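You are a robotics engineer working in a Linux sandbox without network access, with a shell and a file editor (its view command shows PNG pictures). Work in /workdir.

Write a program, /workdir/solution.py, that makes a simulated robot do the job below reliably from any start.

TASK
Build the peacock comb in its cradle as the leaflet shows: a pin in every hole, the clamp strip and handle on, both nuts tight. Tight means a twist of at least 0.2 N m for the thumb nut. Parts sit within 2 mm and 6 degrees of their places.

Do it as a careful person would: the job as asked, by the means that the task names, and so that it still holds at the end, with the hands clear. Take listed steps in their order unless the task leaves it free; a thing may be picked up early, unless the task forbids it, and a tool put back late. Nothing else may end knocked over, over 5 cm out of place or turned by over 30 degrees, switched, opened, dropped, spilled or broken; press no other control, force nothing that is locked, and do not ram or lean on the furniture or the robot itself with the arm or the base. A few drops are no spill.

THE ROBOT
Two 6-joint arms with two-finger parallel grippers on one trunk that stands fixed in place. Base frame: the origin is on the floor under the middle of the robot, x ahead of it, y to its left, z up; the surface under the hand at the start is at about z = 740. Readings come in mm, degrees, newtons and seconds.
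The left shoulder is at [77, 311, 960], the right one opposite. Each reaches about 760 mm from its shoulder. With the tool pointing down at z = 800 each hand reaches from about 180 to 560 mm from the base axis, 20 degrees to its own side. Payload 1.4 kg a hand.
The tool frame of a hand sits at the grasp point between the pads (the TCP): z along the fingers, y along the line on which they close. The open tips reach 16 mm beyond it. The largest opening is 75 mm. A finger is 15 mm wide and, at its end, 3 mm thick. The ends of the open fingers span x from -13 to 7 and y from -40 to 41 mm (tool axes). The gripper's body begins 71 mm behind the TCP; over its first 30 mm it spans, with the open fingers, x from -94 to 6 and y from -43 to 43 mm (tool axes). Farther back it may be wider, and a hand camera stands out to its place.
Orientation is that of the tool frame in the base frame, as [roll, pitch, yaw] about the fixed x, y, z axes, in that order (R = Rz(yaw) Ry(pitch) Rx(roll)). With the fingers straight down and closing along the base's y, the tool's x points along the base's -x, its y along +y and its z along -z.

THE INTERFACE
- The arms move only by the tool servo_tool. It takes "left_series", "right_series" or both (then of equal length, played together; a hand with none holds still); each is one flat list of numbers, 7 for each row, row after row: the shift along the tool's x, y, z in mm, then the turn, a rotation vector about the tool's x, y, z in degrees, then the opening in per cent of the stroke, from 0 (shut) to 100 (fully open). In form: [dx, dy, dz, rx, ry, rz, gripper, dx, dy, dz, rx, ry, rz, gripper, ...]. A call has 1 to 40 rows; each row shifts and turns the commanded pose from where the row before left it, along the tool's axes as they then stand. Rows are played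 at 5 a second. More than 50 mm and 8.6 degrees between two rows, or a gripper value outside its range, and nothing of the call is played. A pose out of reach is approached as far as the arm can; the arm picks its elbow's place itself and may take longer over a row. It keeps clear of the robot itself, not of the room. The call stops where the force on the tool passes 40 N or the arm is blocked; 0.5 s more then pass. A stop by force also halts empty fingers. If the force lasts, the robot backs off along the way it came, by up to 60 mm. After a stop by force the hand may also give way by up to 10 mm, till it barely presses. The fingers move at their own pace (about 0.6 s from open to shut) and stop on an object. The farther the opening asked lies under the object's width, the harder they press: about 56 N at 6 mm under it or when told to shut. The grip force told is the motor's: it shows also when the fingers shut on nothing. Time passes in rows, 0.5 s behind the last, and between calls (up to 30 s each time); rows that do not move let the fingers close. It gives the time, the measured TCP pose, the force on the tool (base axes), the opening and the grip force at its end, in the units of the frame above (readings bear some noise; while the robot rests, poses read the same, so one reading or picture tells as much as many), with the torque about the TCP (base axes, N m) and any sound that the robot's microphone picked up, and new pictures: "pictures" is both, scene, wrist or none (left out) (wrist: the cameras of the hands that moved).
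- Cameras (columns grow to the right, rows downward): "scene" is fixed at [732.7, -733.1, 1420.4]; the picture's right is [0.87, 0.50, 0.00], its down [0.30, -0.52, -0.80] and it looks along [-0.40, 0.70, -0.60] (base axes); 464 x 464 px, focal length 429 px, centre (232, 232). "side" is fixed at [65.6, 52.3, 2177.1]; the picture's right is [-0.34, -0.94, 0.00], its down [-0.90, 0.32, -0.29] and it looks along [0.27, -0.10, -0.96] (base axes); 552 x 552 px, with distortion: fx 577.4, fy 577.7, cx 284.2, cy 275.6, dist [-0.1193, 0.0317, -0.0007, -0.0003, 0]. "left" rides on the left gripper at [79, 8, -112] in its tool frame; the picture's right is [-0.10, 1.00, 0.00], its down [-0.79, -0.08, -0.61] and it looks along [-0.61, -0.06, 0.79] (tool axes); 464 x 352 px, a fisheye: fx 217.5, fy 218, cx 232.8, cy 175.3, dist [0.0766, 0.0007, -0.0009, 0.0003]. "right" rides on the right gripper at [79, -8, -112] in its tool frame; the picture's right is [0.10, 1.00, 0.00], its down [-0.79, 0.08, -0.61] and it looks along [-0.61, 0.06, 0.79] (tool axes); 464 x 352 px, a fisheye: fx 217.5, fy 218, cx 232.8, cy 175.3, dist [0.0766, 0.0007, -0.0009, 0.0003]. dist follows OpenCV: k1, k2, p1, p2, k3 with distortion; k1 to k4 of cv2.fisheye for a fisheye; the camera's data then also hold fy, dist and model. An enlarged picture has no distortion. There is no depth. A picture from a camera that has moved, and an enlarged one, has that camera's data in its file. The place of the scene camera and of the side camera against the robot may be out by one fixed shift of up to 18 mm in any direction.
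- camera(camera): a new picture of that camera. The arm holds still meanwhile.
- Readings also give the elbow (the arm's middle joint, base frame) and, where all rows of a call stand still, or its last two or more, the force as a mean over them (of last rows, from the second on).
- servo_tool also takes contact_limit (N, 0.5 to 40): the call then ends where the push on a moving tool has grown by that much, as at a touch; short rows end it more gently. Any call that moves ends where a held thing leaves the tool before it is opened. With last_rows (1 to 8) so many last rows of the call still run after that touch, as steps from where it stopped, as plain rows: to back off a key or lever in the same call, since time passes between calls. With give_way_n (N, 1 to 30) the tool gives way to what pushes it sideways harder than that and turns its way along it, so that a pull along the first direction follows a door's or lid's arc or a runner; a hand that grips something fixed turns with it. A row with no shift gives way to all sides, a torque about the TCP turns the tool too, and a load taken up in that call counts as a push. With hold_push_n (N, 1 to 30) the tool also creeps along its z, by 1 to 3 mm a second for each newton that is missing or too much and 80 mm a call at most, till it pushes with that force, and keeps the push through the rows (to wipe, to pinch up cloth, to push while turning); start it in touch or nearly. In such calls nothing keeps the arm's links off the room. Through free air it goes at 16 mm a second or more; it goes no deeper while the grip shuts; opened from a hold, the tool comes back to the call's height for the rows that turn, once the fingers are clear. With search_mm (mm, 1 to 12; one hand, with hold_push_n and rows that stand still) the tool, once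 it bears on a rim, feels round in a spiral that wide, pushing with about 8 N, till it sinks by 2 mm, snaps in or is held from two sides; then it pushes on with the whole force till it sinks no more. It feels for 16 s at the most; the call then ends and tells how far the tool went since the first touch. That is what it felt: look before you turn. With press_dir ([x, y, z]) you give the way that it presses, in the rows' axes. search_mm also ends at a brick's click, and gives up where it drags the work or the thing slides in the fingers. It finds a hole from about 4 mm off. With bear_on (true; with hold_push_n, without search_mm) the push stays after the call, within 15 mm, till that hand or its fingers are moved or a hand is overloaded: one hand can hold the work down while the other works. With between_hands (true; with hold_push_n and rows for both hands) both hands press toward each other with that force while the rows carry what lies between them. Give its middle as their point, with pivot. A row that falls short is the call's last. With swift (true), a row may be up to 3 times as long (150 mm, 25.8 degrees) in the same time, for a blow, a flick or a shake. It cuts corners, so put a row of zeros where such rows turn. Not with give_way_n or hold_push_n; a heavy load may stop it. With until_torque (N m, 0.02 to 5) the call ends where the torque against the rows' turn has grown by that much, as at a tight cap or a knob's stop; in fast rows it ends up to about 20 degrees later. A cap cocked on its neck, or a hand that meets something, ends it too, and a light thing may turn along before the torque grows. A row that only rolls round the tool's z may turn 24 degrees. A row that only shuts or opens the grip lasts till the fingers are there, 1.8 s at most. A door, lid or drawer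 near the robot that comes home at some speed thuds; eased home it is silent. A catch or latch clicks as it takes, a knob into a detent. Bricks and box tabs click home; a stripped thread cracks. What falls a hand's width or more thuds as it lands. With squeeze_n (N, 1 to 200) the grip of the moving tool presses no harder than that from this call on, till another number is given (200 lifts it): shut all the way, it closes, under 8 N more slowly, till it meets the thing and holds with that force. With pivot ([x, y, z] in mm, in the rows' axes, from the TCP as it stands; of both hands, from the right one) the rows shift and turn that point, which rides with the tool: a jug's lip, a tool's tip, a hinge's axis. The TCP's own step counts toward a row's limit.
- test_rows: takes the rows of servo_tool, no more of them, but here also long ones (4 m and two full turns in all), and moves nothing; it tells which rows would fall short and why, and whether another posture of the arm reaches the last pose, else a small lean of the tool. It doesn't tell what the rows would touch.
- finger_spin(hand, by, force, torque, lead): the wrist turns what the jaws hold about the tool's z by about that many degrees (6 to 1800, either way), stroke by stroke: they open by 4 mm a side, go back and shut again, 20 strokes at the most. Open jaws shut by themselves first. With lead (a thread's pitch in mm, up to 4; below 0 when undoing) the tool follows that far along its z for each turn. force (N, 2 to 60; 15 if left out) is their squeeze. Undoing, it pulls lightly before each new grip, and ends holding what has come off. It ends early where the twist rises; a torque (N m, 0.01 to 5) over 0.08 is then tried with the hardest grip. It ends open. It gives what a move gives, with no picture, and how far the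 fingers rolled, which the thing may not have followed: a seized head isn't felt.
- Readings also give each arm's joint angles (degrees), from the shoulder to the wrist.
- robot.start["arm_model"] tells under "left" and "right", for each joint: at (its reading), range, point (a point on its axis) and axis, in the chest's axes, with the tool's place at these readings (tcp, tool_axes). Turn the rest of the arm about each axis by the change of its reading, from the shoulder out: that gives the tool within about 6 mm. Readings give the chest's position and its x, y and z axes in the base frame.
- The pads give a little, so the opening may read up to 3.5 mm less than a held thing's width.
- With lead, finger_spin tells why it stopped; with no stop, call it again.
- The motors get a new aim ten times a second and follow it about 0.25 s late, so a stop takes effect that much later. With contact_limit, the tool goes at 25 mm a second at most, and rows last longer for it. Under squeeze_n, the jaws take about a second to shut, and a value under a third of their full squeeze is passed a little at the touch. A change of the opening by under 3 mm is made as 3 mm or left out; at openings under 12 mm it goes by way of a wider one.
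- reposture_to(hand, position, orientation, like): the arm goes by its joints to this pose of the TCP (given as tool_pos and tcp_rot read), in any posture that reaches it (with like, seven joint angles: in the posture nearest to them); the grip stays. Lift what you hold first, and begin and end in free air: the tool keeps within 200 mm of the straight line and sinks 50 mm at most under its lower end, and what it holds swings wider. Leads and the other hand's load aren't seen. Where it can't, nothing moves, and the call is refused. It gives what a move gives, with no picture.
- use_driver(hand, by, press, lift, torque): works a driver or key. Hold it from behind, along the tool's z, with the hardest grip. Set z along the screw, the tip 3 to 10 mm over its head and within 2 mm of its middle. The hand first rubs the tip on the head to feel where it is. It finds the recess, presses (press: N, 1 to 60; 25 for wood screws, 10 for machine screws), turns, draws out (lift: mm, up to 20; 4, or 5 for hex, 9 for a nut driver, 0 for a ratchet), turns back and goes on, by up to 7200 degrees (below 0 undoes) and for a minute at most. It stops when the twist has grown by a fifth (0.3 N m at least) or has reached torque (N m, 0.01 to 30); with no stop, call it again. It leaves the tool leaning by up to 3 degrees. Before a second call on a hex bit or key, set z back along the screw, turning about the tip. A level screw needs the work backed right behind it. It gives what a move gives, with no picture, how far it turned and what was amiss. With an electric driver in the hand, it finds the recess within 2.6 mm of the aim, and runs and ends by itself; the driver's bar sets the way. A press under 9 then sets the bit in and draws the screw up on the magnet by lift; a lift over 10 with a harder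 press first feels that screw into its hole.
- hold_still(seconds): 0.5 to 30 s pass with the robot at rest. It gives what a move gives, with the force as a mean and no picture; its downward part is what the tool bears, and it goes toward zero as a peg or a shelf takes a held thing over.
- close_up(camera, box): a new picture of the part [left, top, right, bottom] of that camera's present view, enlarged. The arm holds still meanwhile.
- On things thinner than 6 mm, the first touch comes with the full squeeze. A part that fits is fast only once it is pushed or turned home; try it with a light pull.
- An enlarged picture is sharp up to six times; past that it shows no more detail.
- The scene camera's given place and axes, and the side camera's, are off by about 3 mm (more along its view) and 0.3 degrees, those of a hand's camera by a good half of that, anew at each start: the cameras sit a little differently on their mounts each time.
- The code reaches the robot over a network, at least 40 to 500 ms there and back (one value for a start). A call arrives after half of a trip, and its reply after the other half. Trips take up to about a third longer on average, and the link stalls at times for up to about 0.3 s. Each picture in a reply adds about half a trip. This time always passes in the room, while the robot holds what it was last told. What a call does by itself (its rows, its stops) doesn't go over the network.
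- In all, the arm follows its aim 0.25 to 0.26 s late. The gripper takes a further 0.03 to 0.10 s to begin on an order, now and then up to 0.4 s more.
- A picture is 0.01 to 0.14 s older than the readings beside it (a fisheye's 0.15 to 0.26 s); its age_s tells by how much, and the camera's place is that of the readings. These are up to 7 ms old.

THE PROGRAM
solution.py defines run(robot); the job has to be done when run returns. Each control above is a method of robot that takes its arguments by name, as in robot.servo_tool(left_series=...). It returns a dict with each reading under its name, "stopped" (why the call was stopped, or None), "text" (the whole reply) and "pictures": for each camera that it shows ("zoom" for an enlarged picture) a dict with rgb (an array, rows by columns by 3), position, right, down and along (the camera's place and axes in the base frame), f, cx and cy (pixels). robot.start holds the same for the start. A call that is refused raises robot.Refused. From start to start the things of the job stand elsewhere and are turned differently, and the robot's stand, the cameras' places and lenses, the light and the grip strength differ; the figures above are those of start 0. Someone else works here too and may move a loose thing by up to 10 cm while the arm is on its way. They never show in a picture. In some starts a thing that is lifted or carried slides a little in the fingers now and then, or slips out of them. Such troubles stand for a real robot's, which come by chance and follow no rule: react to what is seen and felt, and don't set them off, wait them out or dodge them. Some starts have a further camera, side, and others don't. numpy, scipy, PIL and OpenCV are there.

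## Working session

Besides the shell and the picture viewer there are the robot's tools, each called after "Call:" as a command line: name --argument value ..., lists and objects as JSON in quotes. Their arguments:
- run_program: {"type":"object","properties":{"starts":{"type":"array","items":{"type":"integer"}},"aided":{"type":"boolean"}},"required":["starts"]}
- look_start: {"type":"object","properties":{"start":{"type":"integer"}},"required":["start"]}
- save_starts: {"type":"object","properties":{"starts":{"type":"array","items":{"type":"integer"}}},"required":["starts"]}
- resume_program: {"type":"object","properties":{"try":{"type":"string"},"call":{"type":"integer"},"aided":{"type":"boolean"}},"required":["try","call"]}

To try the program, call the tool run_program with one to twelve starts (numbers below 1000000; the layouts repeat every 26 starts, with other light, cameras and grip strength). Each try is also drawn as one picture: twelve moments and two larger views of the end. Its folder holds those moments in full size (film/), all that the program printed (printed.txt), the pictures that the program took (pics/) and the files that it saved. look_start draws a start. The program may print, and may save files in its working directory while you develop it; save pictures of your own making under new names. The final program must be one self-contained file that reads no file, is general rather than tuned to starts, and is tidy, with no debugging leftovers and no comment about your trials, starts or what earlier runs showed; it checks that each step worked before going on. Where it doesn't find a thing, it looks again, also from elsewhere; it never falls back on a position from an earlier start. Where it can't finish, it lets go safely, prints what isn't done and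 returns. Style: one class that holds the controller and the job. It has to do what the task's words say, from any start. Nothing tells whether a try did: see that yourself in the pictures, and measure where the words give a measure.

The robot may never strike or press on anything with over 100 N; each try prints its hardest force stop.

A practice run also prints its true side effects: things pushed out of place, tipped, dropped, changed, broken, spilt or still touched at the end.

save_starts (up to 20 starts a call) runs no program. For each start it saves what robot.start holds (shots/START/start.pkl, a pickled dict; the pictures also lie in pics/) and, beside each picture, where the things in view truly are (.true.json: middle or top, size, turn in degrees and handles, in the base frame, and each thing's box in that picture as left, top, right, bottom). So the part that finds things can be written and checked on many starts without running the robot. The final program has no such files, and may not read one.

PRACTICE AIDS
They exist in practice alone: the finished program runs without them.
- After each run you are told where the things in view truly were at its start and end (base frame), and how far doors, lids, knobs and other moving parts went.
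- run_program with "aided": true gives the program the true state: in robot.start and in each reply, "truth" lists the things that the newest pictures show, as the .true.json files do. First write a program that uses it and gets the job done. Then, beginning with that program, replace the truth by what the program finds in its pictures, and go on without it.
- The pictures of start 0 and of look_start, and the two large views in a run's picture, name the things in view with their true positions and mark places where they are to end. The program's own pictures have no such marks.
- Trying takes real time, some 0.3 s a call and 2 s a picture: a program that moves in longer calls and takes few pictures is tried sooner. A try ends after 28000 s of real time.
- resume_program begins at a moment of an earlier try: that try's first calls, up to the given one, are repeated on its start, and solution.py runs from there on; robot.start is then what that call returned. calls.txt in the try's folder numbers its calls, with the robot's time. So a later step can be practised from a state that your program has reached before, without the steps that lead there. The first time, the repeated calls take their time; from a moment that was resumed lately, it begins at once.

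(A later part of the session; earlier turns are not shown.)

```bash
cd /workdir; cat src/c_vision.py src/d_arm.py
```

```text
# ---------------------------------------------------------------- pictures

def make_view(picture):
    """A picture with its lens; its pose is the camera's as read, in the base frame."""
    axes = np.array([picture['right'], picture['down'], picture['along']], float).T
    rgb = np.asarray(picture['rgb'])[:, :, :3].astype(np.float32)
    return SimpleNamespace(
        rgb=rgb, smooth=cv2.GaussianBlur(rgb, (0, 0), 0.6), maps={},
        pose=frame(picture['position'], Rotation.from_matrix(axes).as_matrix()),
        f=np.array([picture['f'], picture.get('fy', picture['f'])], float),
        centre=np.array([picture['cx'], picture['cy']], float) - 0.5,
        lens=picture.get('model'), dist=picture.get('dist'), size=np.array(rgb.shape[1::-1]), faith=150, hidden=[])


def project(view, points):
    """Pixels of points; those behind the camera land far outside the picture."""
    x, y, z = np.moveaxis((points - view.pose[:3, 3]) @ view.pose[:3, :3], -1, 0)
    r = np.hypot(x, y) + 1e-9
    if view.lens == 'fisheye':
        k = view.dist
        t = np.arctan2(r, z)
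        seen = t < 1.0
        scale = t * (1 + t * t * (k[0] + t * t * (k[1] + t * t * (k[2] + t * t * k[3])))) / r
        x, y = x * scale, y * scale
    else:
        seen = z > r * (0.8 if view.lens else 0.2)
        z = np.where(seen, z, 1e9)
        x, y = x / z, y / z
        if view.lens:
            k1, k2, p1, p2, k3 = view.dist
            s = x * x + y * y
            scale = 1 + s * (k1 + s * (k2 + s * k3))
            x, y = (x * scale + 2 * p1 * x * y + p2 * (s + 2 * x * x),
                    y * scale + 2 * p2 * x * y + p1 * (s + 2 * y * y))
    return np.where(seen[..., None], np.stack([x, y], -1) * view.f + view.centre, -1e4)


def inside(view, pixels, margin=2):
    return ((pixels > margin) & (pixels < view.size - 1 - margin)).all(-1)


def sample(image, pixels):
    """Interpolated picture values at an array of pixels (rows by columns by 2)."""
    return cv2.remap(image, pixels.astype(np.float32), None, cv2.INTER_LINEAR, borderMode=cv2.BORDER_REPLICATE)


def outline(view, body, T, others=(), spacing=3.0):
    """Points on the edges of a shape that should show in the view, with the kind of each edge."""
    eye = view.pose[:3, 3]
    a, b, m, n = np.moveaxis(body.edges, 1, 0)
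    to_eye = at(inv(T), eye) - a
    front_m, front_n = (m * to_eye).sum(1) > 0, (n * to_eye).sum(1) > 0
    keep = (front_m != front_n) | (front_m & ((m * n).sum(1) < 0.5))
    a, b = at(T, a[keep]), at(T, b[keep])
    ua, ub = project(view, a), project(view, b)
    keep = (inside(view, ua) | inside(view, ub)) & (np.minimum(ua, ub) > -9e3).all(1)
    a, b, length = a[keep], b[keep], np.linalg.norm(ub - ua, axis=1)[keep] + 1e-9
    marks = np.arange(spacing / 2, length.sum(), spacing)
    k = np.searchsorted(np.cumsum(length), marks)
    points = b[k] + (a[k] - b[k]) * ((np.cumsum(length)[k] - marks) / length[k])[:, None]
    along = unit(b[k] - a[k])
    rays = unit(points - eye)
    across = unit(np.cross(rays, along))
    aside = across * 1.0 / view.f[0]
    reach, material, normal = cast(eye, unit(np.r_[rays - aside, rays + aside, rays]), [(body, T), *others])
    material, normal = material.reshape(3, -1)[:2], normal.reshape(3, -1, 3)
    visible = reach[2 * len(rays):] > np.linalg.norm(points - eye, axis=1) - 0.5
    same = material[0] == material[1]
    fold = (normal[0] * normal[1]).sum(1) < 0.7
    sign = (SHADE[material[1]] - SHADE[material[0]]) // 2 * (SHADE[material].prod(0) != 0)
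    weight = np.where(sign != 0, 1.0, np.where(same, 0.4, 0.7))
    keep = visible & (~same | fold) & inside(view, project(view, points))
    return SimpleNamespace(points=points[keep], along=along[keep], across=across[keep], sign=sign[keep],
                           weight=weight[keep], material=material.T[keep])


def normals(view, points, along, across):
    """Pixels of edge points, and the picture's direction across each edge."""
    u = project(view, points)
    t = unit(project(view, points + along * 0.1) - u)
    n = np.stack([-t[..., 1], t[..., 0]], -1)
    side = ((project(view, points + across * 0.1) - u) * n).sum(-1, keepdims=True)
    return u, n * np.sign(side)


def edge_candidates(view, line, u, n, reach, count=4):
    """The strongest steps in the picture across each edge point: offsets in pixels, and strengths."""
    offsets = np.arange(-reach - 2, reach + 2.5, 1.0)
    t = np.stack([-n[:, 1], n[:, 0]], 1)
    pixels = u[:, None] + n[:, None] * offsets[:, None]
    profile = sum(sample(view.smooth, pixels + t[:, None] * s) for s in (-1, 0, 1)) / 3
    step = (profile[:, 2:] - profile[:, :-2]) / 2
    slope = np.where(line.sign[:, None] != 0, step.mean(2) * line.sign[:, None], np.sqrt((step ** 2).mean(2)))
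    slope = np.maximum(slope, 0) * inside(view, pixels[:, 1:-1], 1)
    before, here, after = slope[:, :-2], slope[:, 1:-1], slope[:, 2:]
    contrast = here / (profile[:, 2:-2].mean(2) + 15)
    strength = np.where((here >= before) & (here > after), contrast ** 2 / (contrast ** 2 + 0.06 ** 2), 0)
    place = offsets[2:-2] + (after - before) / (2 * np.maximum(2 * here - before - after, 1e-6))
    brass = np.log((profile[..., 1] + 6) / (profile[..., 2] + 6)) + np.maximum(0, profile[..., 1] - 225) / 40
    toward = np.diff((line.material == BRASS).astype(int))
    strength *= np.where(toward != 0, 0.55 + 0.45 * np.tanh(toward * (brass[:, 4:] - brass[:, :-4]) / 0.1 - 0.5), 1)
    best = np.argsort(-strength * (1 + 0.1 * contrast), axis=1)[:, :count]
    return np.take_along_axis(np.clip(place, -99, 99), best, 1), np.take_along_axis(strength, best, 1)


def fit(views, body, T, cov, pivot=None, others=(), spacing=3.0, passes=(10, 4, 2), guess=None, starts=24):
    """Moves a shape from pose T, within the covariance, onto the edges in the views.

    The result has the pose, its covariance, and the share of the expected edges that was found:
    of all, and of those that fix the shape in its least supported direction.
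    """
    pivot = T[:3, 3].copy() if pivot is None else pivot
    prior, T = T, T if guess is None else guess
    stiffness = np.linalg.inv(cov + np.eye(6) * 1e-8)
    random = np.random.default_rng(0)
    result = SimpleNamespace(pose=T, cov=cov, found=0.0, weakest=0.0, count=0, support=0.0)
    for index, reach in enumerate(passes):
        rows = []
        base = between(prior, T, pivot)
        moved = pivot + base[:3]
        for view in views:
            line = outline(view, body, T, [*others, *view.hidden], spacing)
            if len(line.points):
                u, n = normals(view, line.points, line.along, line.across)
                slide = np.stack([((project(view, line.points + e * 0.05) - u) * n).sum(1) / 0.05 for e in (X, Y, Z)], 1)
                rows.append((np.c_[slide, np.cross(line.points - moved, slide) * DEG], line.weight,
                             line.weight * min(1.0, view.faith / len(u)), *edge_candidates(view, line, u, n, reach)))
        if not rows:
            return result
        J, weight, trust, place, strength = (np.concatenate(c) for c in zip(*rows))
        steps = np.zeros((1, 6))
        if index == 0:
            tries = random.multivariate_normal(np.zeros(6), cov, starts)
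            size = np.sqrt(((tries @ J.T) ** 2).mean(1, keepdims=True))
            steps = np.r_[steps, tries * np.minimum(1, 0.5 * reach / (size + 1e-9))]
        for width in np.geomspace(max(0.3 * reach, 0.8), max(0.1 * reach, 0.6), 8):
            miss = place - (steps @ J.T)[:, :, None]
            match = strength * np.exp(-0.5 * (miss / width) ** 2)
            pull = trust[:, None] * match / (match.sum(2, keepdims=True) + 0.25) / width ** 2
            H = np.einsum('mn,ni,nj->mij', pull.sum(2), J, J, optimize=True) + stiffness
            steps = np.linalg.solve(H, ((pull * place).sum(2) @ J - stiffness @ base)[:, :, None])[:, :, 0]
        total = steps + base
        score = np.log1p(match.sum(2) / 0.25) @ trust - 0.5 * ((total @ stiffness) * total).sum(1)
        best = score.argmax()
        T = nudge(steps[best], moved) @ T
        hits = match[best].max(1)
        expected, met = ((J[:, :3].T * w) @ J[:, :3] + 1e-6 * np.eye(3) for w in (weight, weight * hits))
        result = SimpleNamespace(pose=T, cov=np.linalg.inv(H[best]), found=hits @ weight / weight.sum(), count=len(J),
                                 weakest=np.linalg.eigvals(np.linalg.solve(expected, met)).real.min(), support=hits @ weight)
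    return result


def edge_maps(view, blur):
    """How near each pixel is to a step of brightness (12 directions) or of colour (12 more)."""
    if blur not in view.maps:
        level = cv2.GaussianBlur(view.rgb.mean(2), (0, 0), 1.5) + 15
        gx, gy = (cv2.Sobel(view.smooth, cv2.CV_32F, *d) / 8 / level[:, :, None] for d in ((1, 0), (0, 1)))
        steps = [gx * np.cos(a) + gy * np.sin(a) for a in np.arange(12) * np.pi / 6]
        full = np.sqrt((gx ** 2 + gy ** 2).mean(2))
        maps = []
        for step in [np.maximum(s.mean(2), 0) for s in steps] + [np.sqrt((s ** 2).mean(2)) for s in steps]:
            strength = (step ** 2 / (step ** 2 + 0.08 ** 2) * (step > 0.88 * full)).astype(np.float32)
            near = cv2.GaussianBlur(cv2.dilate(strength, np.ones((blur | 1,) * 2, np.uint8)), (0, 0), blur / 2)
            maps.append(near - 0.7 * cv2.blur(near, (8 * blur + 1,) * 2))
        view.maps[blur] = np.array(maps)
    return view.maps[blur]


def rate(view, line, motions, blur):
    """How well an outline lies on the picture's edges after each of many rigid motions."""
    scores = []
    for M in np.array_split(motions, len(motions) * len(line.points) // 200000 + 1):
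        R = M[:, :3, :3].transpose(0, 2, 1)
        u, n = normals(view, line.points @ R + M[:, None, :3, 3], line.along @ R, line.across @ R)
        angle = np.arctan2(n[..., 1], n[..., 0]) + np.pi * (line.sign < 0)
        kind = np.round(angle / (np.pi / 6)).astype(int) % 12 + 12 * (line.sign == 0)
        seen = inside(view, u)
        column, row = np.moveaxis(np.round(u).astype(int) * seen[..., None], -1, 0)
        scores.append((edge_maps(view, blur)[kind, row, column] * seen) @ line.weight)
    return np.concatenate(scores)


def search(views, body, T, cov, pivot, others=(), spacing=6.0, count=3000, blurs=(6, 4, 3), keep=4):
    """The few best poses of a shape within a wide covariance, by trying many."""
    random = np.random.default_rng(0)
    lines = [outline(v, body, T, [*others, *v.hidden], spacing) for v in views]
    steps = random.multivariate_normal(np.zeros(6), cov, count)
    for index, blur in enumerate(blurs):
        if index:
            parents = np.repeat(steps[:count // 100], 30, 0)
            steps = np.r_[steps[:count // 100], parents + random.multivariate_normal(np.zeros(6), cov, len(parents)) * 0.35 ** index]
        motions = np.tile(np.eye(4), (len(steps), 1, 1))
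        motions[:, :3, :3] = spin(steps[:, 3:])
        motions[:, :3, 3] = pivot + steps[:, :3] - motions[:, :3, :3] @ pivot
        order = np.argsort(-sum(rate(v, line, motions, blur) for v, line in zip(views, lines)))
        steps, motions = steps[order], motions[order]
    return [M @ T for M in motions[:keep]]


# Shares of a shape's edges that count as a sighting where it is expected, anywhere, and beyond doubt.
BARELY_SEEN, WELL_SEEN, CLEARLY_SEEN = 0.16, 0.25, 0.33
CELL = 3.0
FLOOR_PLAN = np.moveaxis(np.mgrid[-237:150:CELL, -540:540:CELL], 0, -1)


def tints(view, scene):
    """A picture laid flat on the work surface: where it is bare as far as known, and where a part's colour shows there."""
    points = np.dstack([FLOOR_PLAN, cv2.blur(ground(FLOOR_PLAN), (5, 5)) + 8])
    eye, pixels = view.pose[:3, 3], project(view, points)
    _, material, normal = cast(eye, unit(points - eye).reshape(-1, 3), [*scene, *view.hidden])
    material = np.where(normal[:, 2] > 0.9, material, UNKNOWN).reshape(points.shape[:2]) * inside(view, pixels)
    r, g, b = np.moveaxis(np.log(sample(view.smooth, pixels) + 6), 2, 0)
    colour = np.dstack([g - b, r - g, (r + g) / 2])
    odd, bare = np.zeros(colour.shape), np.zeros(material.shape)
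    for zone in (PLY, TABLE):
        mask = cv2.erode((material == zone).astype(np.uint8), np.ones((2, 2))).astype(float)
        usual = (colour * mask[..., None]).sum((0, 1)) / (mask.sum() + 1e-9)
        for size in (0.5, 0.35, 0.25):
            plain = mask / (1 + (np.linalg.norm((colour - usual) * (3, 3, 1), axis=2) / size) ** 4)
            usual = cv2.GaussianBlur(colour * plain[..., None], (0, 0), 12) / (cv2.GaussianBlur(plain, (0, 0), 12)[..., None] + 1e-9)
        odd += (colour - usual) * mask[..., None]
        bare += mask
    yellow, red, light = np.moveaxis(odd, 2, 0)
    shares = {BRASS: np.maximum((yellow - 0.1) / 0.35, (light - 0.15) / 0.2 * (red < 0)),
              RED: (red - yellow - 0.15) / 0.4, WALNUT: (-light - 0.2) / 0.3 * (yellow < 0.1)}
    return points, bare, {material: np.clip(share, 0, 1) for material, share in shares.items()}


def spots(view, scene, kind, count):
    """The likeliest places of a kind of part in a picture: score, the camera, a point on the ray and a heading."""
    points, bare, shares = tints(view, scene)
    length, width = kind.size
    n = int(length / CELL / 2) + 4
    cells = np.moveaxis(np.mgrid[-n:n + 1, -n:n + 1], 0, -1) * CELL
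    headings = [0] if kind.round else range(0, 180, 4)
    scores = []
    for heading in headings:
        x, y = np.moveaxis(cells @ spin(Z * heading)[:2, :2], -1, 0)
        beyond = np.hypot(x, np.maximum(np.abs(y) - (length - width) / 2, 0)) - width / 2
        core, seen, rim = (cv2.filter2D(image, -1, mask / mask.sum(), borderType=cv2.BORDER_CONSTANT) for image, mask in (
            (shares[kind.material], beyond < 0), (bare, beyond < 0), (shares[kind.material], (beyond > 5) & (beyond < 11))))
        scores.append(core / (0.25 + 0.75 * seen) - rim)
    best, heading, result = np.max(scores, 0), np.argmax(scores, 0), []
    for _ in range(count):
        k = np.unravel_index(best.argmax(), best.shape)
        result.append(SimpleNamespace(score=best[k], eye=view.pose[:3, 3], point=points[k], heading=headings[heading[k]]))
        best[np.linalg.norm(points - points[k], axis=2) < 10 + length / 2] = 0
    return result


def distinct(places):
    """The likely spots from the best down, each place once."""
    kept = []
    for spot in sorted(places, key=lambda spot: -spot.score):
        if spot.score > 0.3 and all(np.linalg.norm(spot.point - other.point) > 14 for other in kept):
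            kept.append(spot)
    return kept[:7]


def rest_poses(kind, spot):
    """The ways in which a part may lie with its patch on a spot's ray."""
    poses, ray = [], spot.point - spot.eye
    for R, lift in product(spin(Z * spot.heading) @ kind.rests, kind.lifts):
        level = ground(spot.point) + lift
        middle = spot.eye + ray * (at(lying(kind, R, Z * level), kind.middle)[2] - spot.eye[2]) / ray[2]
        poses.append(lying(kind, R, np.r_[middle[:2], level]))
    return poses


def fit_part(views, kind, T, cov, others, pivot=None, passes=(30, 10, 4), guess=None):
    """Fits a part. A round one has no turn about its axis; a long one is judged by its ends where two views allow."""
    if kind.round:
        flat = np.eye(6)
        flat[3:, 3:] -= np.outer(T[:3, 2], T[:3, 2])
        cov = flat @ cov @ flat
    seen = fit(views, kind.body, T, cov, at(T, kind.middle) if pivot is None else pivot, others, 4, passes, guess)
    seen.merit = seen.found if kind.round or len(views) < 2 else seen.weakest
    return seen


def fit_any(views, kind, poses, others):
    """The best fit of a resting part from several rough poses; its merit falls if it seems to float."""
    def attempt(T, passes, guess=None):
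        seen = fit_part(views, kind, T, spread(*kind.stray, T[:3, :3]), others, passes=passes, guess=guess)
        afloat = max(0, abs(clearance(kind.body, seen.pose, others)) - 1) * lies_low(T)
        seen.merit *= (0.92 + 0.08 * seen.pose[2, 2]) / (1 + (afloat / 4) ** 2)
        return seen
    rough = sorted(((attempt(T, (30, 10)), T) for T in poses), key=lambda pair: -pair[0].merit)
    return max((attempt(T, (10, 4, 4), seen.pose) for seen, T in rough[:8]), key=lambda seen: seen.merit)


# ---------------------------------------------------------------- the arm's chain

JOINTS = [0, 1, 3, 4, 5, 6]
STROKE = 75.0


def read_pose(reply, name):
    return frame(reply[name + '_tool_pos'], Rotation.from_euler('xyz', reply[name + '_tcp_rot'], degrees=True).as_matrix())


def make_chain(model, chest):
    return SimpleNamespace(
        zero=np.array(model['at'])[JOINTS], limits=np.array(model['range'])[JOINTS],
        points=np.array(model['point'])[JOINTS] + chest, axes=unit(np.array(model['axis'])[JOINTS]),
        tool=frame(np.array(model['tcp']) + chest, Rotation.from_matrix(np.array(model['tool_axes']).T).as_matrix()))


def forward(chain, q):
    """Tool pose, its step for one degree of each joint, and the points on the joints' axes."""
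    T, points, axes = np.eye(4), [], []
    for R, point, axis in zip(spin(chain.axes * (q - chain.zero)[:, None]), chain.points, chain.axes):
        points.append(at(T, point))
        axes.append(T[:3, :3] @ axis)
        T = T @ frame(point - R @ point, R)
    T = T @ chain.tool
    return T, np.r_[np.cross(axes, T[:3, 3] - np.array(points)).T * DEG, np.array(axes).T], np.array(points)


def inverse(chain, goal, q, margin=0.0):
    """Joint angles for a tool pose, from a guess; and by how much they miss it."""
    weight = np.array([1, 1, 1, 4, 4, 4.0])
    low, high = chain.limits[:, 0] + margin, chain.limits[:, 1] - margin
    low[2] = max(low[2], 5 * margin)
    last = np.inf
    for _ in range(40):
        T, J, _ = forward(chain, q)
        miss = between(T, goal, T[:3, 3]) * weight
        if abs(np.linalg.norm(miss) - last) < 0.01 or np.linalg.norm(miss) < 0.01:
            break
        last = np.linalg.norm(miss)
        J = J * weight[:, None]
        q = np.clip(q + np.linalg.solve(J.T @ J + (0.01 + 1.5e-4 * last ** 2) * np.eye(6), J.T @ miss), low, high)
    return q, np.linalg.norm(miss)


def swing(start, end, arch=0.0):
    """Postures on the joints' own way, eased at both ends and arched upward by the shoulder."""
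    count = int((np.abs(end - start).max() + 2 * arch) / 3.5) + 3
    return [start + (end - start) * (1 - np.cos(a)) / 2 - np.eye(6)[1] * arch * np.sin(a) for a in np.linspace(0, np.pi, count + 1)[1:]]


def skeleton(chain, q):
    """Points along the arm's links, the hand and its camera."""
    T, _, points = forward(chain, q)
    joints = np.r_[points[1:4], at(T, [(-44, 0, -200), (-44, 0, -100), (0, 0, 0), (90, 0, -112)])]
    return np.linspace(joints[:-1], joints[1:], 6, axis=1).reshape(-1, 3)


def trunk_room(chain, q):
    """How much nearer the arm may come to the trunk's beam and mast; the wrist needs more room than the hand."""
    x, y, z = skeleton(chain, q)[6:].T
    beam = np.hypot(np.maximum(x - 110, 0), np.maximum(z - 900, 0)) - np.repeat([110, 110, 100, 80, 80], 6)
    return min(beam.min(), np.hypot(x, y).min() - 175)


def torques(chain, q):
    """Roughly what gravity puts on each joint, in N m."""
    T, J, points = forward(chain, q)
    places = [points[0], points[1:3].mean(0), points[2:4].mean(0), points[4], points[5], at(T, (-44, 0, -90))]
    weights = np.outer([0, 1.2, 1.3, 0.45, 0.4, 0.7], -9.81e-3 * Z)
    return np.array([np.cross(places[j:] - points[j], weights[j:]).sum(0) @ J[3:, j] for j in range(6)])


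# What the readings miss is learnt as seven blocks of six numbers: the joints' zero errors, their sag,
# their play and their scale errors, then a step of the base, one of the tool and a passing rest.
ERROR_START = np.r_[np.zeros(12), -0.16, -0.05, -0.03, 0, -0.05, -0.03, np.zeros(24)]
PASSING = np.array([0.5, 0.5, 0.5, 0.12, 0.12, 0.12])
ERROR_SPREAD = np.r_[[2.5] * 6, 0.1, 0.15, 0.15, 0.6, 0.6, 0.6, [0.04] * 6, [0.4] * 6,
                     9, 9, 3, 0.3, 0.3, 0.8, 2, 2, 2, 0.3, 0.3, 0.3, PASSING]
MID_POSTURE = np.array([0, 40, 85, 40, 90, 0])
PLAY = 0.3

# The lag of a joint behind its command: a bias, its growth with load, the friction band, and a
# passing part for either direction.
DRAG_START = np.array([[0, 0, band, 0, 0] for band in (0.26, 0.88, 0.46, 0.44, 0.34, 0.39)], float)
DRAG_SPREAD = np.array([0.2, 0.03, 0.15, 0.12, 0.12])
SCATTER = np.array([0.1, 0.15, 0.25, 0.27, 0.15, 0.13])
LEAST_STEP = np.array([0.06, 0.2, 0.2, 0.35, 0.25, 0.25])

# Degrees by which each joint gives under one N m.
GIVE = np.array([0.72, 0.72, 0.72, 5.7, 5.7, 5.7])


def true_pose(hand, q, slack):
    """The tool's pose in the kit frame at these readings, and its slopes by joints and by errors."""
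    zero, sag, play, scale, base, mount, rest = hand.error.reshape(7, 6)
    load, swing = torques(hand.chain, q), (q - MID_POSTURE) / 50
    T, J, _ = forward(hand.chain, q + zero + sag * load + play * slack + scale * swing)
    B = nudge(base, BAR_TOP * Z) @ hand.to_kit
    T = B @ T @ nudge(mount, np.zeros(3))
    J = np.kron(np.eye(2), B[:3, :3]) @ J
    lever = np.eye(6)
    lever[:3, 3:] = np.cross(np.eye(3), T[:3, 3] - BAR_TOP * Z).T * DEG
    slopes = np.c_[J, J * load, J * slack, J * swing, lever, np.kron(np.eye(2), T[:3, :3]), np.eye(6)]
    return nudge(rest, T[:3, 3]) @ T, J, slopes


def drag_terms(chain, q, sense):
    return np.c_[np.ones(6), torques(chain, q), sense, sense > 0, sense < 0]


def droop(hand, q):
    """How far the hand's load pulls each joint off its command."""
    return -GIVE * hand.load.kind.weight * forward(hand.chain, q)[1][2] / DEG / 1000 if hand.load else np.zeros(6)


def demands(T, points, across, up, turn, slide=-Z):
    """Weights on a step of the tool: the points may miss by so many mm, if they can still slide there."""
    rows = [np.c_[np.zeros((3, 3)), np.eye(3) / turn]]
    for point in np.atleast_2d(points):
        moves = np.c_[np.eye(3), np.cross(np.eye(3), point - T[:3, 3]).T * DEG]
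        rows += [(moves[:2] - np.outer(slide[:2] / slide[2], moves[2])) / across, moves[2:] / up]
    return np.concatenate(rows)
```

```bash
cd /workdir; cat src/e_ctrl.py
```

```text
# ---------------------------------------------------------------- the controller and the job

class Unfinished(Exception):
    """A step that could not be done."""


class CombBuilder:

    def __init__(self, robot):
        self.robot = robot
        self.reply = robot.start
        racked = [(PINS, frame((RACK_X, y * side, RACK_TOP))) for side in (1, -1) for y in RACK_Y]
        self.things = [SimpleNamespace(kind=kind, pose=pose, last=None, guess=None, merit=0.0, misses=[], loose=True, idle=[])
                       for kind, pose in [(STRIPS, None), (HANDLES, None), (NUTS, None), (NUTS, None), *racked]]
        chest = np.array(robot.start['chest position'], float)
        self.hands = []
        for name, side in SIDES.items():
            chain = make_chain(robot.start['arm_model'][name], chest)
            read = read_pose(robot.start, name)
            eye = inv(read) @ make_view(robot.start['pictures'][name]).pose
            self.hands.append(SimpleNamespace(
                name=name, side=side, chain=chain, q=chain.zero, slack=np.zeros(6), aim=read, astray=False,
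                gap=STROKE, opening=100.0, to_kit=inv(frame(IN_FRONT)), load=None, grip=None, nut=None, view=None, eye=eye, eye_as_read=eye,
                troubles=[],
                error=ERROR_START.copy(), error_cov=np.diag(ERROR_SPREAD ** 2),
                drag=DRAG_START.copy(), drag_cov=np.tile(np.diag(DRAG_SPREAD ** 2), (6, 1, 1))))
        self.take_readings(robot.start)

    # ------------------------------------------------------------ readings

    def take_readings(self, reply):
        self.reply = reply
        for hand in self.hands:
            hand.gap = reply[hand.name + '_finger_gap']
            self.note_pose(hand, read_pose(reply, hand.name), np.array(reply[hand.name + '_joint angles'], float)[JOINTS])

    def note_pose(self, hand, read, q):
        """Refines the joint angles by the tool's pose as read."""
        T, J, _ = forward(hand.chain, q)
        weight = 1 / np.array([0.08, 0.08, 0.08, 0.04, 0.04, 0.04])
        miss = between(T, read, T[:3, 3]) * weight
        self.follow(hand, q + np.linalg.lstsq(np.r_[J * weight[:, None], np.eye(6) / 0.05], np.r_[miss, np.zeros(6)], rcond=None)[0])
        self.carry(hand)

    def carry(self, hand):
        if hand.load:
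            hand.load.pose = self.pose(hand) @ hand.grip

    def follow(self, hand, q):
        """Notes a change of the joints: it takes up their play, and what was learnt in passing fades."""
        hand.slack = np.clip(hand.slack + (q - hand.q) / (PLAY / 2), -1, 1)
        travel = np.abs(q - hand.q)
        keep = np.r_[np.ones(36), np.full(6, np.exp(-np.linalg.norm(travel) / 30))]
        hand.error = hand.error * keep
        hand.error_cov = hand.error_cov * np.outer(keep, keep) + np.diag((1 - keep ** 2) * ERROR_SPREAD ** 2)
        keep = np.r_[1, 1, 1, np.full(2, np.exp(-np.linalg.norm(travel) / 15))]
        hand.drag = hand.drag * keep
        hand.drag_cov = hand.drag_cov * np.outer(keep, keep) + np.diag((1 - keep ** 2) * DRAG_SPREAD ** 2)
        hand.q = q

    def pose(self, hand):
        return true_pose(hand, hand.q, hand.slack)[0]

    def doubt(self, hand):
        """The covariance of the tool's pose."""
        slopes = true_pose(hand, hand.q, hand.slack)[2]
        return slopes @ hand.error_cov @ slopes.T

    # ------------------------------------------------------------ moving

    def posture(self, hand, goal, q=None, margin=2.0):
        """Readings at which the tool truly stands at the goal, and by how much they miss it."""
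        q = hand.q if q is None else q
        for _ in range(3):
            T = true_pose(hand, q, hand.slack)[0]
            q, miss = inverse(hand.chain, forward(hand.chain, q)[0] @ inv(T) @ goal, q, margin)
            if miss > 40:
                break
        return q, miss

    def solve(self, hand, goal, margin=2.0):
        """The posture for a pose anywhere, or None if it is out of reach."""
        facing = self.heading(hand, goal[:3, 3]) * hand.chain.axes[0, 2]
        q, miss = self.posture(hand, goal, np.r_[facing, MID_POSTURE[1:]], margin)
        return q if miss < 0.5 and trunk_room(hand.chain, q) > 3 * margin else None

    def line(self, hand, goal, step=15.0, start=None):
        """Postures along the straight way to the goal, as far as the arm reaches."""
        q = hand.q if start is None else start
        T = true_pose(hand, q, hand.slack)[0]
        way = between(T, goal, T[:3, 3])
        count = int(max(np.linalg.norm(way[:3]) / step, np.linalg.norm(way[3:]) / 5)) + 1
        path = []
        for share in np.arange(1, count + 1) / count:
            q, miss = self.posture(hand, nudge(way * share, T[:3, 3]) @ T, q)
            if miss > 1.5:
                break
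            path.append(q)
        return path

    def play(self, hand, path=(), gap=None, picture=False, free=True, **limits):
        """Takes the joints along a path, leading each by its friction and play; tells whether all of it ran."""
        if hand.astray and len(path):
            self.reset_aim(hand)
        if gap is not None:
            hand.opening = float(np.clip(100 * gap / STROKE, 0, 100))
        path = np.array([hand.q, *path])
        steps = np.diff(path, axis=0)
        senses = np.sign(steps) * (np.abs(steps).sum(0) > 0.7 * LEAST_STEP)
        stages = [(path[0], 0.8 * senses[0])] if len(steps) else []
        aims = []
        for q, sense in stages + list(zip(path[1:], senses)):
            lead = (drag_terms(hand.chain, q, sense) * hand.drag).sum(1) - droop(hand, q)
            lead += hand.error[12:18] * (hand.slack - np.sign(sense)) * (sense != 0)
            command = np.clip(q + lead, *hand.chain.limits.T)
            aims.append(forward(hand.chain, command)[0])
        start = hand.q
        for q in path[1:-1]:
            self.follow(hand, q)
        ran = self.send(hand, aims, picture, limits)
        if ran and free and len(steps):
            self.learn_drag(hand, command, senses[-1] * (np.abs(path[-1] - start) > 0.7 * LEAST_STEP))
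        return ran

    def send(self, hand, aims, picture, limits):
        """Plays a series of commanded poses; tells whether all of it ran."""
        rows = []
        for aim in aims:
            step = inv(hand.aim) @ aim
            for left in range(int(max(np.linalg.norm(step[:3, 3]) / 45, np.linalg.norm(turn_of(step[:3, :3])) / 8)) + 1, 0, -1):
                # The robot takes rows in tenths of a mm and hundredths of a degree.
                step = inv(hand.aim) @ aim
                shift, turn = np.round(step[:3, 3] / left, 1), np.round(turn_of(step[:3, :3]) / left, 2)
                rows.append([*shift, *turn, hand.opening])
                hand.aim = hand.aim @ frame(shift, spin(turn))
        rows += [[0, 0, 0, 0, 0, 0, hand.opening]] * (4 if picture else 2)
        hand.view = None
        while rows:
            series, rows = rows[:40], rows[40:]
            reply = self.robot.servo_tool(**{hand.name + '_series': [float(v) for row in series for v in row]},
                                          pictures='wrist' if picture and not rows else 'none', **limits)
            short = bool(reply['stopped']) or 'out of reach' in reply['text']
            if short:
                break
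        self.take_readings(reply)
        hand.astray = hand.astray or short
        if hand.name in reply.get('pictures', {}):
            hand.view = self.place_view(hand, reply['pictures'][hand.name])
        self.check_loads()
        return not short

    def check_loads(self):
        for hand in self.hands:
            if hand.load and hand.gap < 1:
                thing, hand.load = hand.load, None
                thing.pose = None
                raise Unfinished(f'the {thing.kind.name} slipped out of the fingers')

    def reset_aim(self, hand):
        """Sets the commanded pose anew, which a stop leaves unknown."""
        hand.aim = read_pose(self.reply, hand.name)
        angles = Rotation.from_matrix(hand.aim[:3, :3]).as_euler('xyz', degrees=True)
        with suppress(self.robot.Refused):
            self.take_readings(self.robot.reposture_to(hand=hand.name, position=hand.aim[:3, 3].tolist(), orientation=angles.tolist(),
                                                       like=list(self.reply[hand.name + '_joint angles'])))
            hand.astray = bool(self.reply['stopped'])
        hand.drag_cov[:, 0, 0] += DRAG_SPREAD[0] ** 2

    def learn_drag(self, hand, command, sense):
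        """Learns from a free move how the joints lag."""
        terms, lag = drag_terms(hand.chain, hand.q, sense), command + droop(hand, hand.q) - hand.q
        for j in np.flatnonzero(sense):
            gain = hand.drag_cov[j] @ terms[j]
            variance = terms[j] @ gain + SCATTER[j] ** 2
            surprise = np.clip(lag[j] - terms[j] @ hand.drag[j], -0.6, 0.6)
            hand.drag[j] += gain * surprise / variance
            hand.drag_cov[j] -= np.outer(gain, gain) / variance

    def trim(self, hand, goal, weigh, tries=8):
        """Brings the tool to the goal with the fewest joints, till the weighed miss is under 1; gives that miss."""
        choices = (np.arange(1, 64)[:, None] >> np.arange(6)) & 1
        misses, drag = [], hand.drag.copy()
        for _ in range(tries):
            T, J, _ = true_pose(hand, hand.q, hand.slack)
            miss, slopes = weigh @ between(T, goal, T[:3, 3]), weigh @ J
            misses.append(np.linalg.norm(miss))
            if misses[-1] < 1:
                break
            if len(misses) > 3 and min(misses[-3:]) > max(2, 0.8 * misses[-4]):
                # Something is in the way, so the lag just learnt was no friction.
                hand.drag = drag
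                break
            best = (np.inf, None)
            for chosen in choices:
                A = slopes * chosen
                step = np.linalg.solve(A.T @ A + 0.02 * np.eye(6), A.T @ miss)
                step = np.sign(step) * np.maximum(np.abs(step), LEAST_STEP) * chosen
                cost = np.sum((miss - slopes @ step) ** 2) + np.sum((A * SCATTER) ** 2)
                best = min(best, (cost, tuple(step)))
            if best[0] > 0.8 * miss @ miss:
                break
            step = np.array(best[1])
            count = int(np.abs(step).max() / 1.0) + 1
            self.play(hand, [hand.q + step * (k + 1) / count for k in range(count)])
        T = self.pose(hand)
        return np.linalg.norm(weigh @ between(T, goal, T[:3, 3]))

    # ------------------------------------------------------------ looking

    def other(self, hand):
        return self.hands[hand is self.hands[0]]

    def scenery(self, *left_out):
        """Shapes and poses of all parts whose place is known, and of the table."""
        return [(DESK, np.eye(4))] + [(t.kind.body, t.pose) for t in self.things if t.pose is not None and not any(t is o for o in left_out)]

    def scene(self, *left_out):
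        return [(KIT, np.eye(4))] + self.scenery(*left_out)

    def outer_shape(self, hand):
        return hand_shape(round(hand.gap)), self.pose(hand)

    def place_view(self, hand, picture, enlarged=False):
        """Places a hand's picture by the kit's edges in it; this also corrects the hand's pose."""
        view = make_view(picture)
        self.note_pose(hand, view.pose @ inv(hand.eye_as_read), hand.q)
        T, _, slopes = true_pose(hand, hand.q, hand.slack)
        view.pose, view.hidden = T @ hand.eye, [self.outer_shape(h) for h in (hand, self.other(hand))]
        view.faith = 12 if enlarged else 150
        cov = self.doubt(hand) + spread(0.25, 0.06)
        pivot, others = T[:3, 3], self.scenery()
        seen = fit([view], KIT, np.eye(4), cov, pivot, others, *((5, (20, 6)) if enlarged else ()))
        if not enlarged and (seen.found < 0.35 or np.trace(cov[:3, :3]) > 30):
            for guess in search([view], KIT, np.eye(4), cov + spread(3, 1), pivot, others, keep=2):
                other = fit([view], KIT, np.eye(4), cov, pivot, others, guess=guess)
                seen = other if other.support > seen.support else seen
        view.sure = seen.found > 0.3 and seen.count > (30 if enlarged else 50)
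        if view.sure:
            gain = hand.error_cov @ slopes.T @ np.linalg.inv(cov)
            hand.error = hand.error + gain @ between(T, inv(seen.pose) @ T, pivot)
            hand.error_cov = hand.error_cov - gain @ (cov - seen.cov) @ gain.T
            view.pose = inv(seen.pose) @ view.pose
            view.hidden[0] = (view.hidden[0][0], inv(seen.pose) @ T)
            self.carry(hand)
        log('   look#%d' % self.robot.n, hand.name[0], 'zoom' if enlarged else 'wide', between(T, inv(seen.pose) @ T, pivot), 'found %.2f n %d' % (seen.found, seen.count), '' if view.sure else 'UNSURE')
        return view

    def look(self, hand):
        if hand.view is None:
            hand.view = self.place_view(hand, self.robot.camera(camera=hand.name)['pictures'][hand.name])
        return hand.view

    def zoom(self, hand, points, margin=8):
        """An enlarged picture round these points, or None if they are out of sight."""
        view = self.look(hand)
        pixels = project(view, np.asarray(points, float))
        pixels = pixels[inside(view, pixels)]
        if not len(pixels):
            return None
        half = np.clip(np.ptp(pixels, axis=0).max() / 2 + margin, 39, 170)
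        middle = np.clip((pixels.min(0) + pixels.max(0)) / 2, half, view.size - half)
        box = [int(round(v)) for v in (*(middle - half), *(middle + half))]
        return self.place_view(hand, self.robot.close_up(camera=hand.name, box=box)['pictures']['zoom'], True)

    def find_kit(self, camera):
        """Finds the kit roughly, by a fixed camera; tells whether it shows there."""
        T, middle = frame(IN_FRONT), 780 * Z
        view = make_view(self.robot.camera(camera=camera)['pictures'][camera])
        guesses = search([view], KIT, T, spread((60, 90, 4), (0.2, 0.2, 10)), at(T, middle), [(DESK, T)], count=12000, blurs=(8, 5, 3))
        seen = max((fit([view], KIT, T, spread(8, (0.3, 0.3, 1)), at(T, middle), [(DESK, T)]) for T in guesses), key=lambda seen: seen.support)
        log('kit', at(seen.pose, middle), turn_of(seen.pose[:3, :3]), seen.found)
        for hand in self.hands:
            hand.to_kit = inv(frame(at(seen.pose, middle) * (1, 1, 0), spin(turn_of(seen.pose[:3, :3]) * Z)))
        return seen.found > 0.35

    def heading(self, hand, point):
        """The direction from the shoulder to a point."""
        x, y, _ = np.asarray(point) - at(hand.to_kit, hand.chain.points[0])
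        return np.arctan2(y, x) / DEG
```

```bash
cd /workdir; sed -n 1,290p src/f_job.py
```

```text
    # ------------------------------------------------------------ planning

    def room(self, hand, T, gap, *left_out):
        """How far the hand and its load stay from everything else at this pose."""
        scene = self.scene(hand.load, *left_out)
        least = clearance(hand_shape(round(gap)), T, scene)
        return clearance(hand.load.kind.body, T @ hand.grip, scene, least) if hand.load else least

    def apart(self, hand, q, other_q):
        """The distance between the two arms."""
        return cdist(skeleton(hand.chain, q), skeleton(self.other(hand).chain, other_q)).min()

    def strain(self, hand, T):
        """A cost that grows toward the ends of the arm's reach and where something has gone wrong."""
        q = self.solve(hand, T, 4)
        if q is None:
            return np.inf
        spare = np.minimum(q - hand.chain.limits[:, 0], hand.chain.limits[:, 1] - q)
        costs = np.r_[max(0, 75 - q[2]) / 15, np.maximum(0, 20 - spare) / 10, (q[4] - 90) / 50, q[5] / 90]
        return costs @ costs + sum(2 * np.exp(-np.sum((q - bad) ** 2) / 20 ** 2) for bad in hand.troubles)

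    def way_off(self, hand, thing, P, hold):
        """The room on the freest way off from a hold, and that way: upward, or backward from under something."""
        T, best = P @ hold, (-np.inf, None)
        for back in (0, 2):
            out = unit(way_out(T) - back * unit(T[:3, 2] * (1, 1, 0)))
            room = min(self.room(hand, frame(out * way) @ T, thing.kind.opening, thing) for way in (0, 20, 40))
            if lies_low(P):
                room = min(room, 3 + clearance(thing.kind.body, frame(out * 30) @ P, [(COMB, np.eye(4))]))
            best = max(best, (room, out), key=lambda pair: pair[0])
            if room > 0.5 or not lies_low(P):
                break
        return best

    def easiest(self, hand, thing, choices, hold, most):
        """Of some (cost, pose) pairs for a thing, the one where the hand holds it best, with the whole cost."""
        corners, rated = hand_shape(thing.kind.opening).points, []
        for cost, P in choices:
            points = at(P @ hold, corners)
            if cost < most and (P @ hold)[2, 2] < -0.15 and (points[:, 2] - ground(points) > 0.15 * (14 - corners[:, 2])).all():
                rated.append((cost + self.strain(hand, frame(way_out(P @ hold) * 35) @ P @ hold), P))
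        best = (most, None)
        for cost, P in sorted(rated, key=lambda pair: pair[0]):
            if cost >= best[0]:
                break
            room = self.way_off(hand, thing, P, hold)[0]
            cost += (max(0, 4 - room) / 3) ** 2
            if room > 0.5 and cost < best[0] and self.solve(hand, P @ hold, 4) is not None:
                best = (cost, P)
        return best

    def plan(self, thing, pose, grips, goals, most=30.0):
        """The hand and the hold that take a thing from a pose to one of the (cost, pose) goals most easily."""
        best = SimpleNamespace(cost=most, hand=None)
        starts = [(0, pose @ frame(R=R)) for R in thing.kind.turns]
        for (cost, hold), hand in product(sorted(grips, key=lambda pair: pair[0]), self.hands):
            first, start = self.easiest(hand, thing, starts, hold, best.cost - cost)
            if start is not None:
                last, goal = self.easiest(hand, thing, goals, hold, best.cost - cost - first)
                if goal is not None:
                    best = SimpleNamespace(cost=cost + first + last, hand=hand, hold=hold, start=start, goal=goal)
        return best if best.hand else None

    def plan_direct(self, thing, pose, goal):
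        return self.plan(thing, pose, thing.kind.grips, [(0, goal @ frame(R=R)) for R in thing.kind.turns])

    def free_places(self, thing, goal, lays, onward=True):
        """Poses in which a thing may be let go over the board, each with a cost for the way on from there."""
        kind, places = thing.kind, []
        for (x, y), lay in product(LAY_BYS, lays):
            place = np.array([x, y, BOARD_TOP])
            rest = lying(kind, lay, place)
            if clearance(kind.body, rest, [(COMB, np.eye(4))] + self.scenery(thing)[1:]) < 19:
                continue
            way = self.plan_direct(thing, rest, goal) if onward else SimpleNamespace(cost=(y / 200) ** 2)
            if way:
                places += [(way.cost + (tilt / 12) ** 2, lying(kind, lay @ R @ spin(Y * tilt), place + Z))
                           for R in kind.turns[::2 if kind.round else 1] for tilt in kind.leeway]
        return places

    def plan_detour(self, thing, goal, most):
        """A way to lay a thing down anew, where it cannot well go to its goal as it lies."""
        kind = thing.kind
        for rank, lays in enumerate(kind.lays):
            way = self.plan(thing, thing.pose, kind.spare_grips, self.free_places(thing, goal, lays, not rank), most - 30 * bool(rank))
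            if way:
                return way
        return None

    def route(self, hand, goal, gap=None):
        """Postures on the lowest way to a pose that keeps clear of everything."""
        last = self.solve(hand, goal)
        if last is None:
            raise Unfinished('a place is out of reach')
        ends = [(hand.q, self.pose(hand)), (last, goal)]
        best = (-np.inf, None)
        for k in range(12):
            level = min(T[2, 3] for _, T in ends) + 20 * k
            up, down = ([q] + (self.line(hand, frame(Z * (level - T[2, 3])) @ T, start=q) if level > T[2, 3] + 1 else []) for q, T in ends)
            over = swing(up[-1], down[-1], 3.0 * max(0, k - 5))
            room = min(min(self.room(hand, true_pose(hand, q, hand.slack)[0], max(hand.gap, gap or 0)),
                           8 + trunk_room(hand.chain, q)) for q in over)
            if room > best[0]:
                best = (room, up[1:] + over + down[-2::-1])
            if room > 12:
                break
        log('   travel room %.1f' % best[0])
        return best[1]

    def travel(self, hand, goal, gap=None, picture=False):
        """Takes the tool to a pose; the other arm makes way if it has to."""
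        other = self.other(hand)
        for crowded in (False, True):
            path = self.route(hand, goal, gap)
            if crowded or min(self.apart(hand, q, other.q) for q in path) < min(130, self.apart(hand, hand.q, other.q) - 5):
                self.park(other)
            if self.play(hand, path, gap, picture):
                return
            if self.reply['stopped']:
                break
        raise Unfinished(f'the {hand.name} arm was stopped on its way')

    # ------------------------------------------------------------ getting ready

    def park(self, hand):
        self.play(hand, self.route(hand, hand.to_kit @ frame((290, 440 * hand.side, 1000), lean(10 * hand.side, 15))))

    def calibrate(self, hand):
        """Finds the hand against the kit, and its camera against its fingers."""
        for point, pitch in (((-130, 120 * hand.side, 940), 15), ((-150, 30 * hand.side, 880), 5)):
            self.travel(hand, frame(point, lean(self.heading(hand, point), pitch)), STROKE, True)
        if not self.look(hand).sure:
            raise Unfinished(f'the {hand.name} camera does not show the kit')
        views = [self.zoom(hand, at(self.pose(hand), [(7, y, 16), (-15, y, 0), (7, y, -10)])) for y in (hand.gap / 2, -hand.gap / 2)]
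        T = self.pose(hand)
        for view in views:
            view.pose, view.hidden, view.faith = T @ hand.eye, [], 75
        fingers = shape(finger_solids(hand.gap, (FINGER_END, FINGER_ROOT)))
        seen = fit(views, fingers, T, spread(2, 0.17), views[0].pose[:3, 3], self.scene(), 5, (36, 12, 4))
        log('fingers', between(np.eye(4), inv(T) @ seen.pose, np.zeros(3)), seen.found)
        hand.eye = inv(seen.pose) @ T @ hand.eye
        hand.error[30:36] += between(np.eye(4), inv(T) @ seen.pose, np.zeros(3))
        hand.view = None

    def stand_by(self, hand, point):
        """Puts a free hand where its camera sees the point from its own side, clear of the other arm."""
        for distance, heading in product((350, 400, 450), (45, 60, 75)):
            R = lean(-heading * hand.side, 38)
            T = frame(point - R @ (hand.eye[:3, 3] + distance * unit(np.array([-0.4, 0, 1]))), R)
            q = self.solve(hand, T)
            if q is not None and self.apart(hand, q, self.other(hand).q) > 145:
                if np.linalg.norm(self.pose(hand)[:3, 3] - T[:3, 3]) > 70:
                    self.travel(hand, T, STROKE, True)
                return

    # ------------------------------------------------------------ finding the parts

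    def close_views(self, hands, points):
        views = [view for view in (self.zoom(hand, points) for hand in hands) if view]
        for view in views:
            view.faith = 25
        return views

    def measure(self, hands, thing, cov, pivot=None):
        """Finds a thing anew near the place where it should be; tells whether it shows there."""
        kind, scene = thing.kind, self.scene(thing)
        views = self.close_views(hands, at(thing.pose, kind.body.marks))
        seen = fit_part(views, kind, thing.pose, cov, scene, pivot)
        if seen.merit < WELL_SEEN and thing.loose:
            wide = cov + spread((3, 3, 3 if len(views) > 1 else 0.3), 3) + spread(0, 5 if kind.round else (0, 7, 0), thing.pose[:3, :3])
            other = fit_part(views, kind, thing.pose, wide, scene, pivot, (70, 30, 10, 4))
            log('   wide', other.pose[:3, 3], 'merit %.2f for %.2f' % (other.merit, seen.merit))
            seen = other if other.merit > 1.25 * seen.merit else seen
        log('   measure', kind.name, seen.pose[:3, 3], seen.pose[:3, 2], 'moved', between(thing.pose, seen.pose, thing.pose[:3, 3]), 'found %.2f n %d' % (seen.found, seen.count), len(views), 'merit %.2f' % seen.merit)
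        snap(kind.name, views, [(kind.body, seen.pose), (KIT, np.eye(4))], self.scenery(thing))
        if seen.found > BARELY_SEEN:
            thing.pose = seen.pose
        return seen.found > BARELY_SEEN

    def confirm(self, hands, thing, cov):
        if not self.measure(hands, thing, cov):
            thing.last, thing.pose = thing.pose, None
            raise Unfinished(f'the {thing.kind.name} is not where it was')

    def examine(self, thing, guesses):
        """Takes a thing as found at the best of some guesses, each a few poses close together; a miss there counts against it."""
        kind = thing.kind
        for poses in guesses:
            poses = [T @ frame(Y * shift) for T in poses for shift in kind.shifts]
            views = self.close_views(self.hands, np.concatenate([at(T, kind.body.points) for T in poses]))
            seen = fit_any(views, kind, poses, self.scene())
            seen.merit *= 0.75 ** sum(np.linalg.norm(at(seen.pose, kind.middle) - at(T, kind.middle)) < 10 for T in thing.misses)
            log('   examine', kind.name, poses[0][:3, 3], '->', seen.pose[:3, 3], seen.pose[:3, 2], 'merit %.2f found %.2f n %d' % (seen.merit, seen.found, seen.count))
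            snap(kind.name, views, [(kind.body, seen.pose)], self.scene())
            if seen.count > 25 and seen.merit > thing.merit:
                thing.merit, thing.guess = seen.merit, seen.pose
            if thing.merit > CLEARLY_SEEN:
                break
        if thing.merit > WELL_SEEN:
            thing.pose = thing.guess

    def survey(self, wanted, goal, first):
        """Finds all parts that lie loose, going from one lookout to the next till the wanted one is found."""
        for thing in self.things:
            thing.merit = 0.0
            if thing.loose and thing.pose is not None and lies_low(thing.pose):
                thing.last, thing.pose = thing.pose, None
        for (x, y, z), heading, pitch in LOOKOUTS[first:] + LOOKOUTS[:first]:
            for hand in self.hands:
                self.travel(hand, frame((x, y * hand.side, z), lean(heading * hand.side, pitch)), STROKE)
            views = [self.look(hand) for hand in self.hands]
            for thing in self.things:
                if thing.pose is None and thing.last is not None:
                    self.examine(thing, [[thing.last]] + [[goal]] * (thing is wanted))
            for thing in self.things:
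                if thing.pose is None:
                    places = [spot for view in views for spot in spots(view, self.scene(), thing.kind, 6 if thing.kind.round else 2)]
                    self.examine(thing, [rest_poses(thing.kind, spot) for spot in distinct(places)])
            if wanted.pose is not None:
                return
        if wanted.merit < BARELY_SEEN:
            raise Unfinished(f'the {wanted.kind.name} is nowhere to be seen')
        wanted.pose = wanted.guess

    # ------------------------------------------------------------ taking and placing

    def watch_load(self, hand):
        """Measures, with both hands' cameras, how the load sits between the fingers."""
        self.look(hand)
        T = self.pose(hand)
        if not self.measure([hand, self.other(hand)], hand.load, spread((1.5, 0.7, 1.5), (1.5, 3, 1.5), T[:3, :3]), at(T, PAD)):
            self.carry(hand)
            raise Unfinished(f'the {hand.load.kind.name} does not show in the fingers')
        hand.grip = inv(self.pose(hand)) @ hand.load.pose
        log('   grip', hand.grip[:3, 3], hand.grip[:3, 2])

    def hover(self, hand, entry, height):
        """The pose from which the shoulder alone sinks the tool by this height to the entry pose."""
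        q = self.posture(hand, entry)[0]
        J = true_pose(hand, q, hand.slack)[1]
        q = q + np.eye(6)[1] * height / J[2, 1]
        return true_pose(hand, q, hand.slack)[0], J[:, 1]

    def sink(self, hand, depth):
        J = true_pose(hand, hand.q, hand.slack)[1]
        count = int(depth / 3) + 1
        self.play(hand, [hand.q - np.eye(6)[1] * depth / J[2, 1] * (k + 1) / count for k in range(count)], picture=True, free=False)

    def rise(self, hand, height, picture=False):
        self.play(hand, self.line(hand, frame(Z * height) @ self.pose(hand), 8), picture=picture, free=False)

    def close_on(self, hand, G, width):
        """Brings the open jaws exactly to a pose and shuts them; tells whether they hold something of this width."""
        weigh = demands(G, at(G, PAD), 1.2, 1.2, 2)
        for allowed in (2, 3, 4):
            if self.trim(hand, G, weigh) < allowed:
                self.play(hand, gap=0)
                return -4 < hand.gap - width < 2.5
            self.play(hand, self.line(hand, frame(way_out(G) * 8) @ G))
            self.play(hand, self.line(hand, G, 4))
        return False

    def take(self, thing, way):
        hand, kind = way.hand, thing.kind
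        thing.pose = way.start
        thing.misses.append(thing.pose)
        out, racked = self.way_off(hand, thing, thing.pose, way.hold)[1], not lies_low(thing.pose)
        self.travel(hand, frame(out * 40) @ thing.pose @ way.hold, kind.opening, True)
        self.confirm([hand], thing, self.doubt(hand) + (spread((1, 1, 0.3), 0.3) if racked else spread((1.5, 1.5, 0.5), 1.5)))
        self.play(hand, self.line(hand, frame(out * 16) @ thing.pose @ way.hold), picture=True)
        self.confirm([hand], thing, spread((0.7, 0.7, 0.4), 0.4))
        G = thing.pose @ way.hold
        self.play(hand, self.line(hand, frame(out) @ G, 5))
        thing.last = thing.pose
        if not self.close_on(hand, G, kind.width):
            thing.pose = None
            self.back_off(hand, kind.opening)
            raise Unfinished(f'the fingers missed the {kind.name}')
        thing.misses.pop()
        self.look(hand)
        hand.load, hand.grip = thing, inv(self.pose(hand)) @ thing.pose
        log('   grip', hand.grip[:3, 3], hand.grip[:3, 2])
        self.play(hand, self.line(hand, frame(Z * (kind.entry + 14 - thing.pose[2, 3]) if racked else out * 28) @ self.pose(hand), 8), free=False)

    def line_up(self, hand, entry):
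        """Brings the load just over its entry pose, so that sinking takes it there."""
        for _ in range(6):
            G, slide = self.hover(hand, entry @ inv(hand.grip), 6)
            leads = at(G @ hand.grip, hand.load.kind.leads)
```

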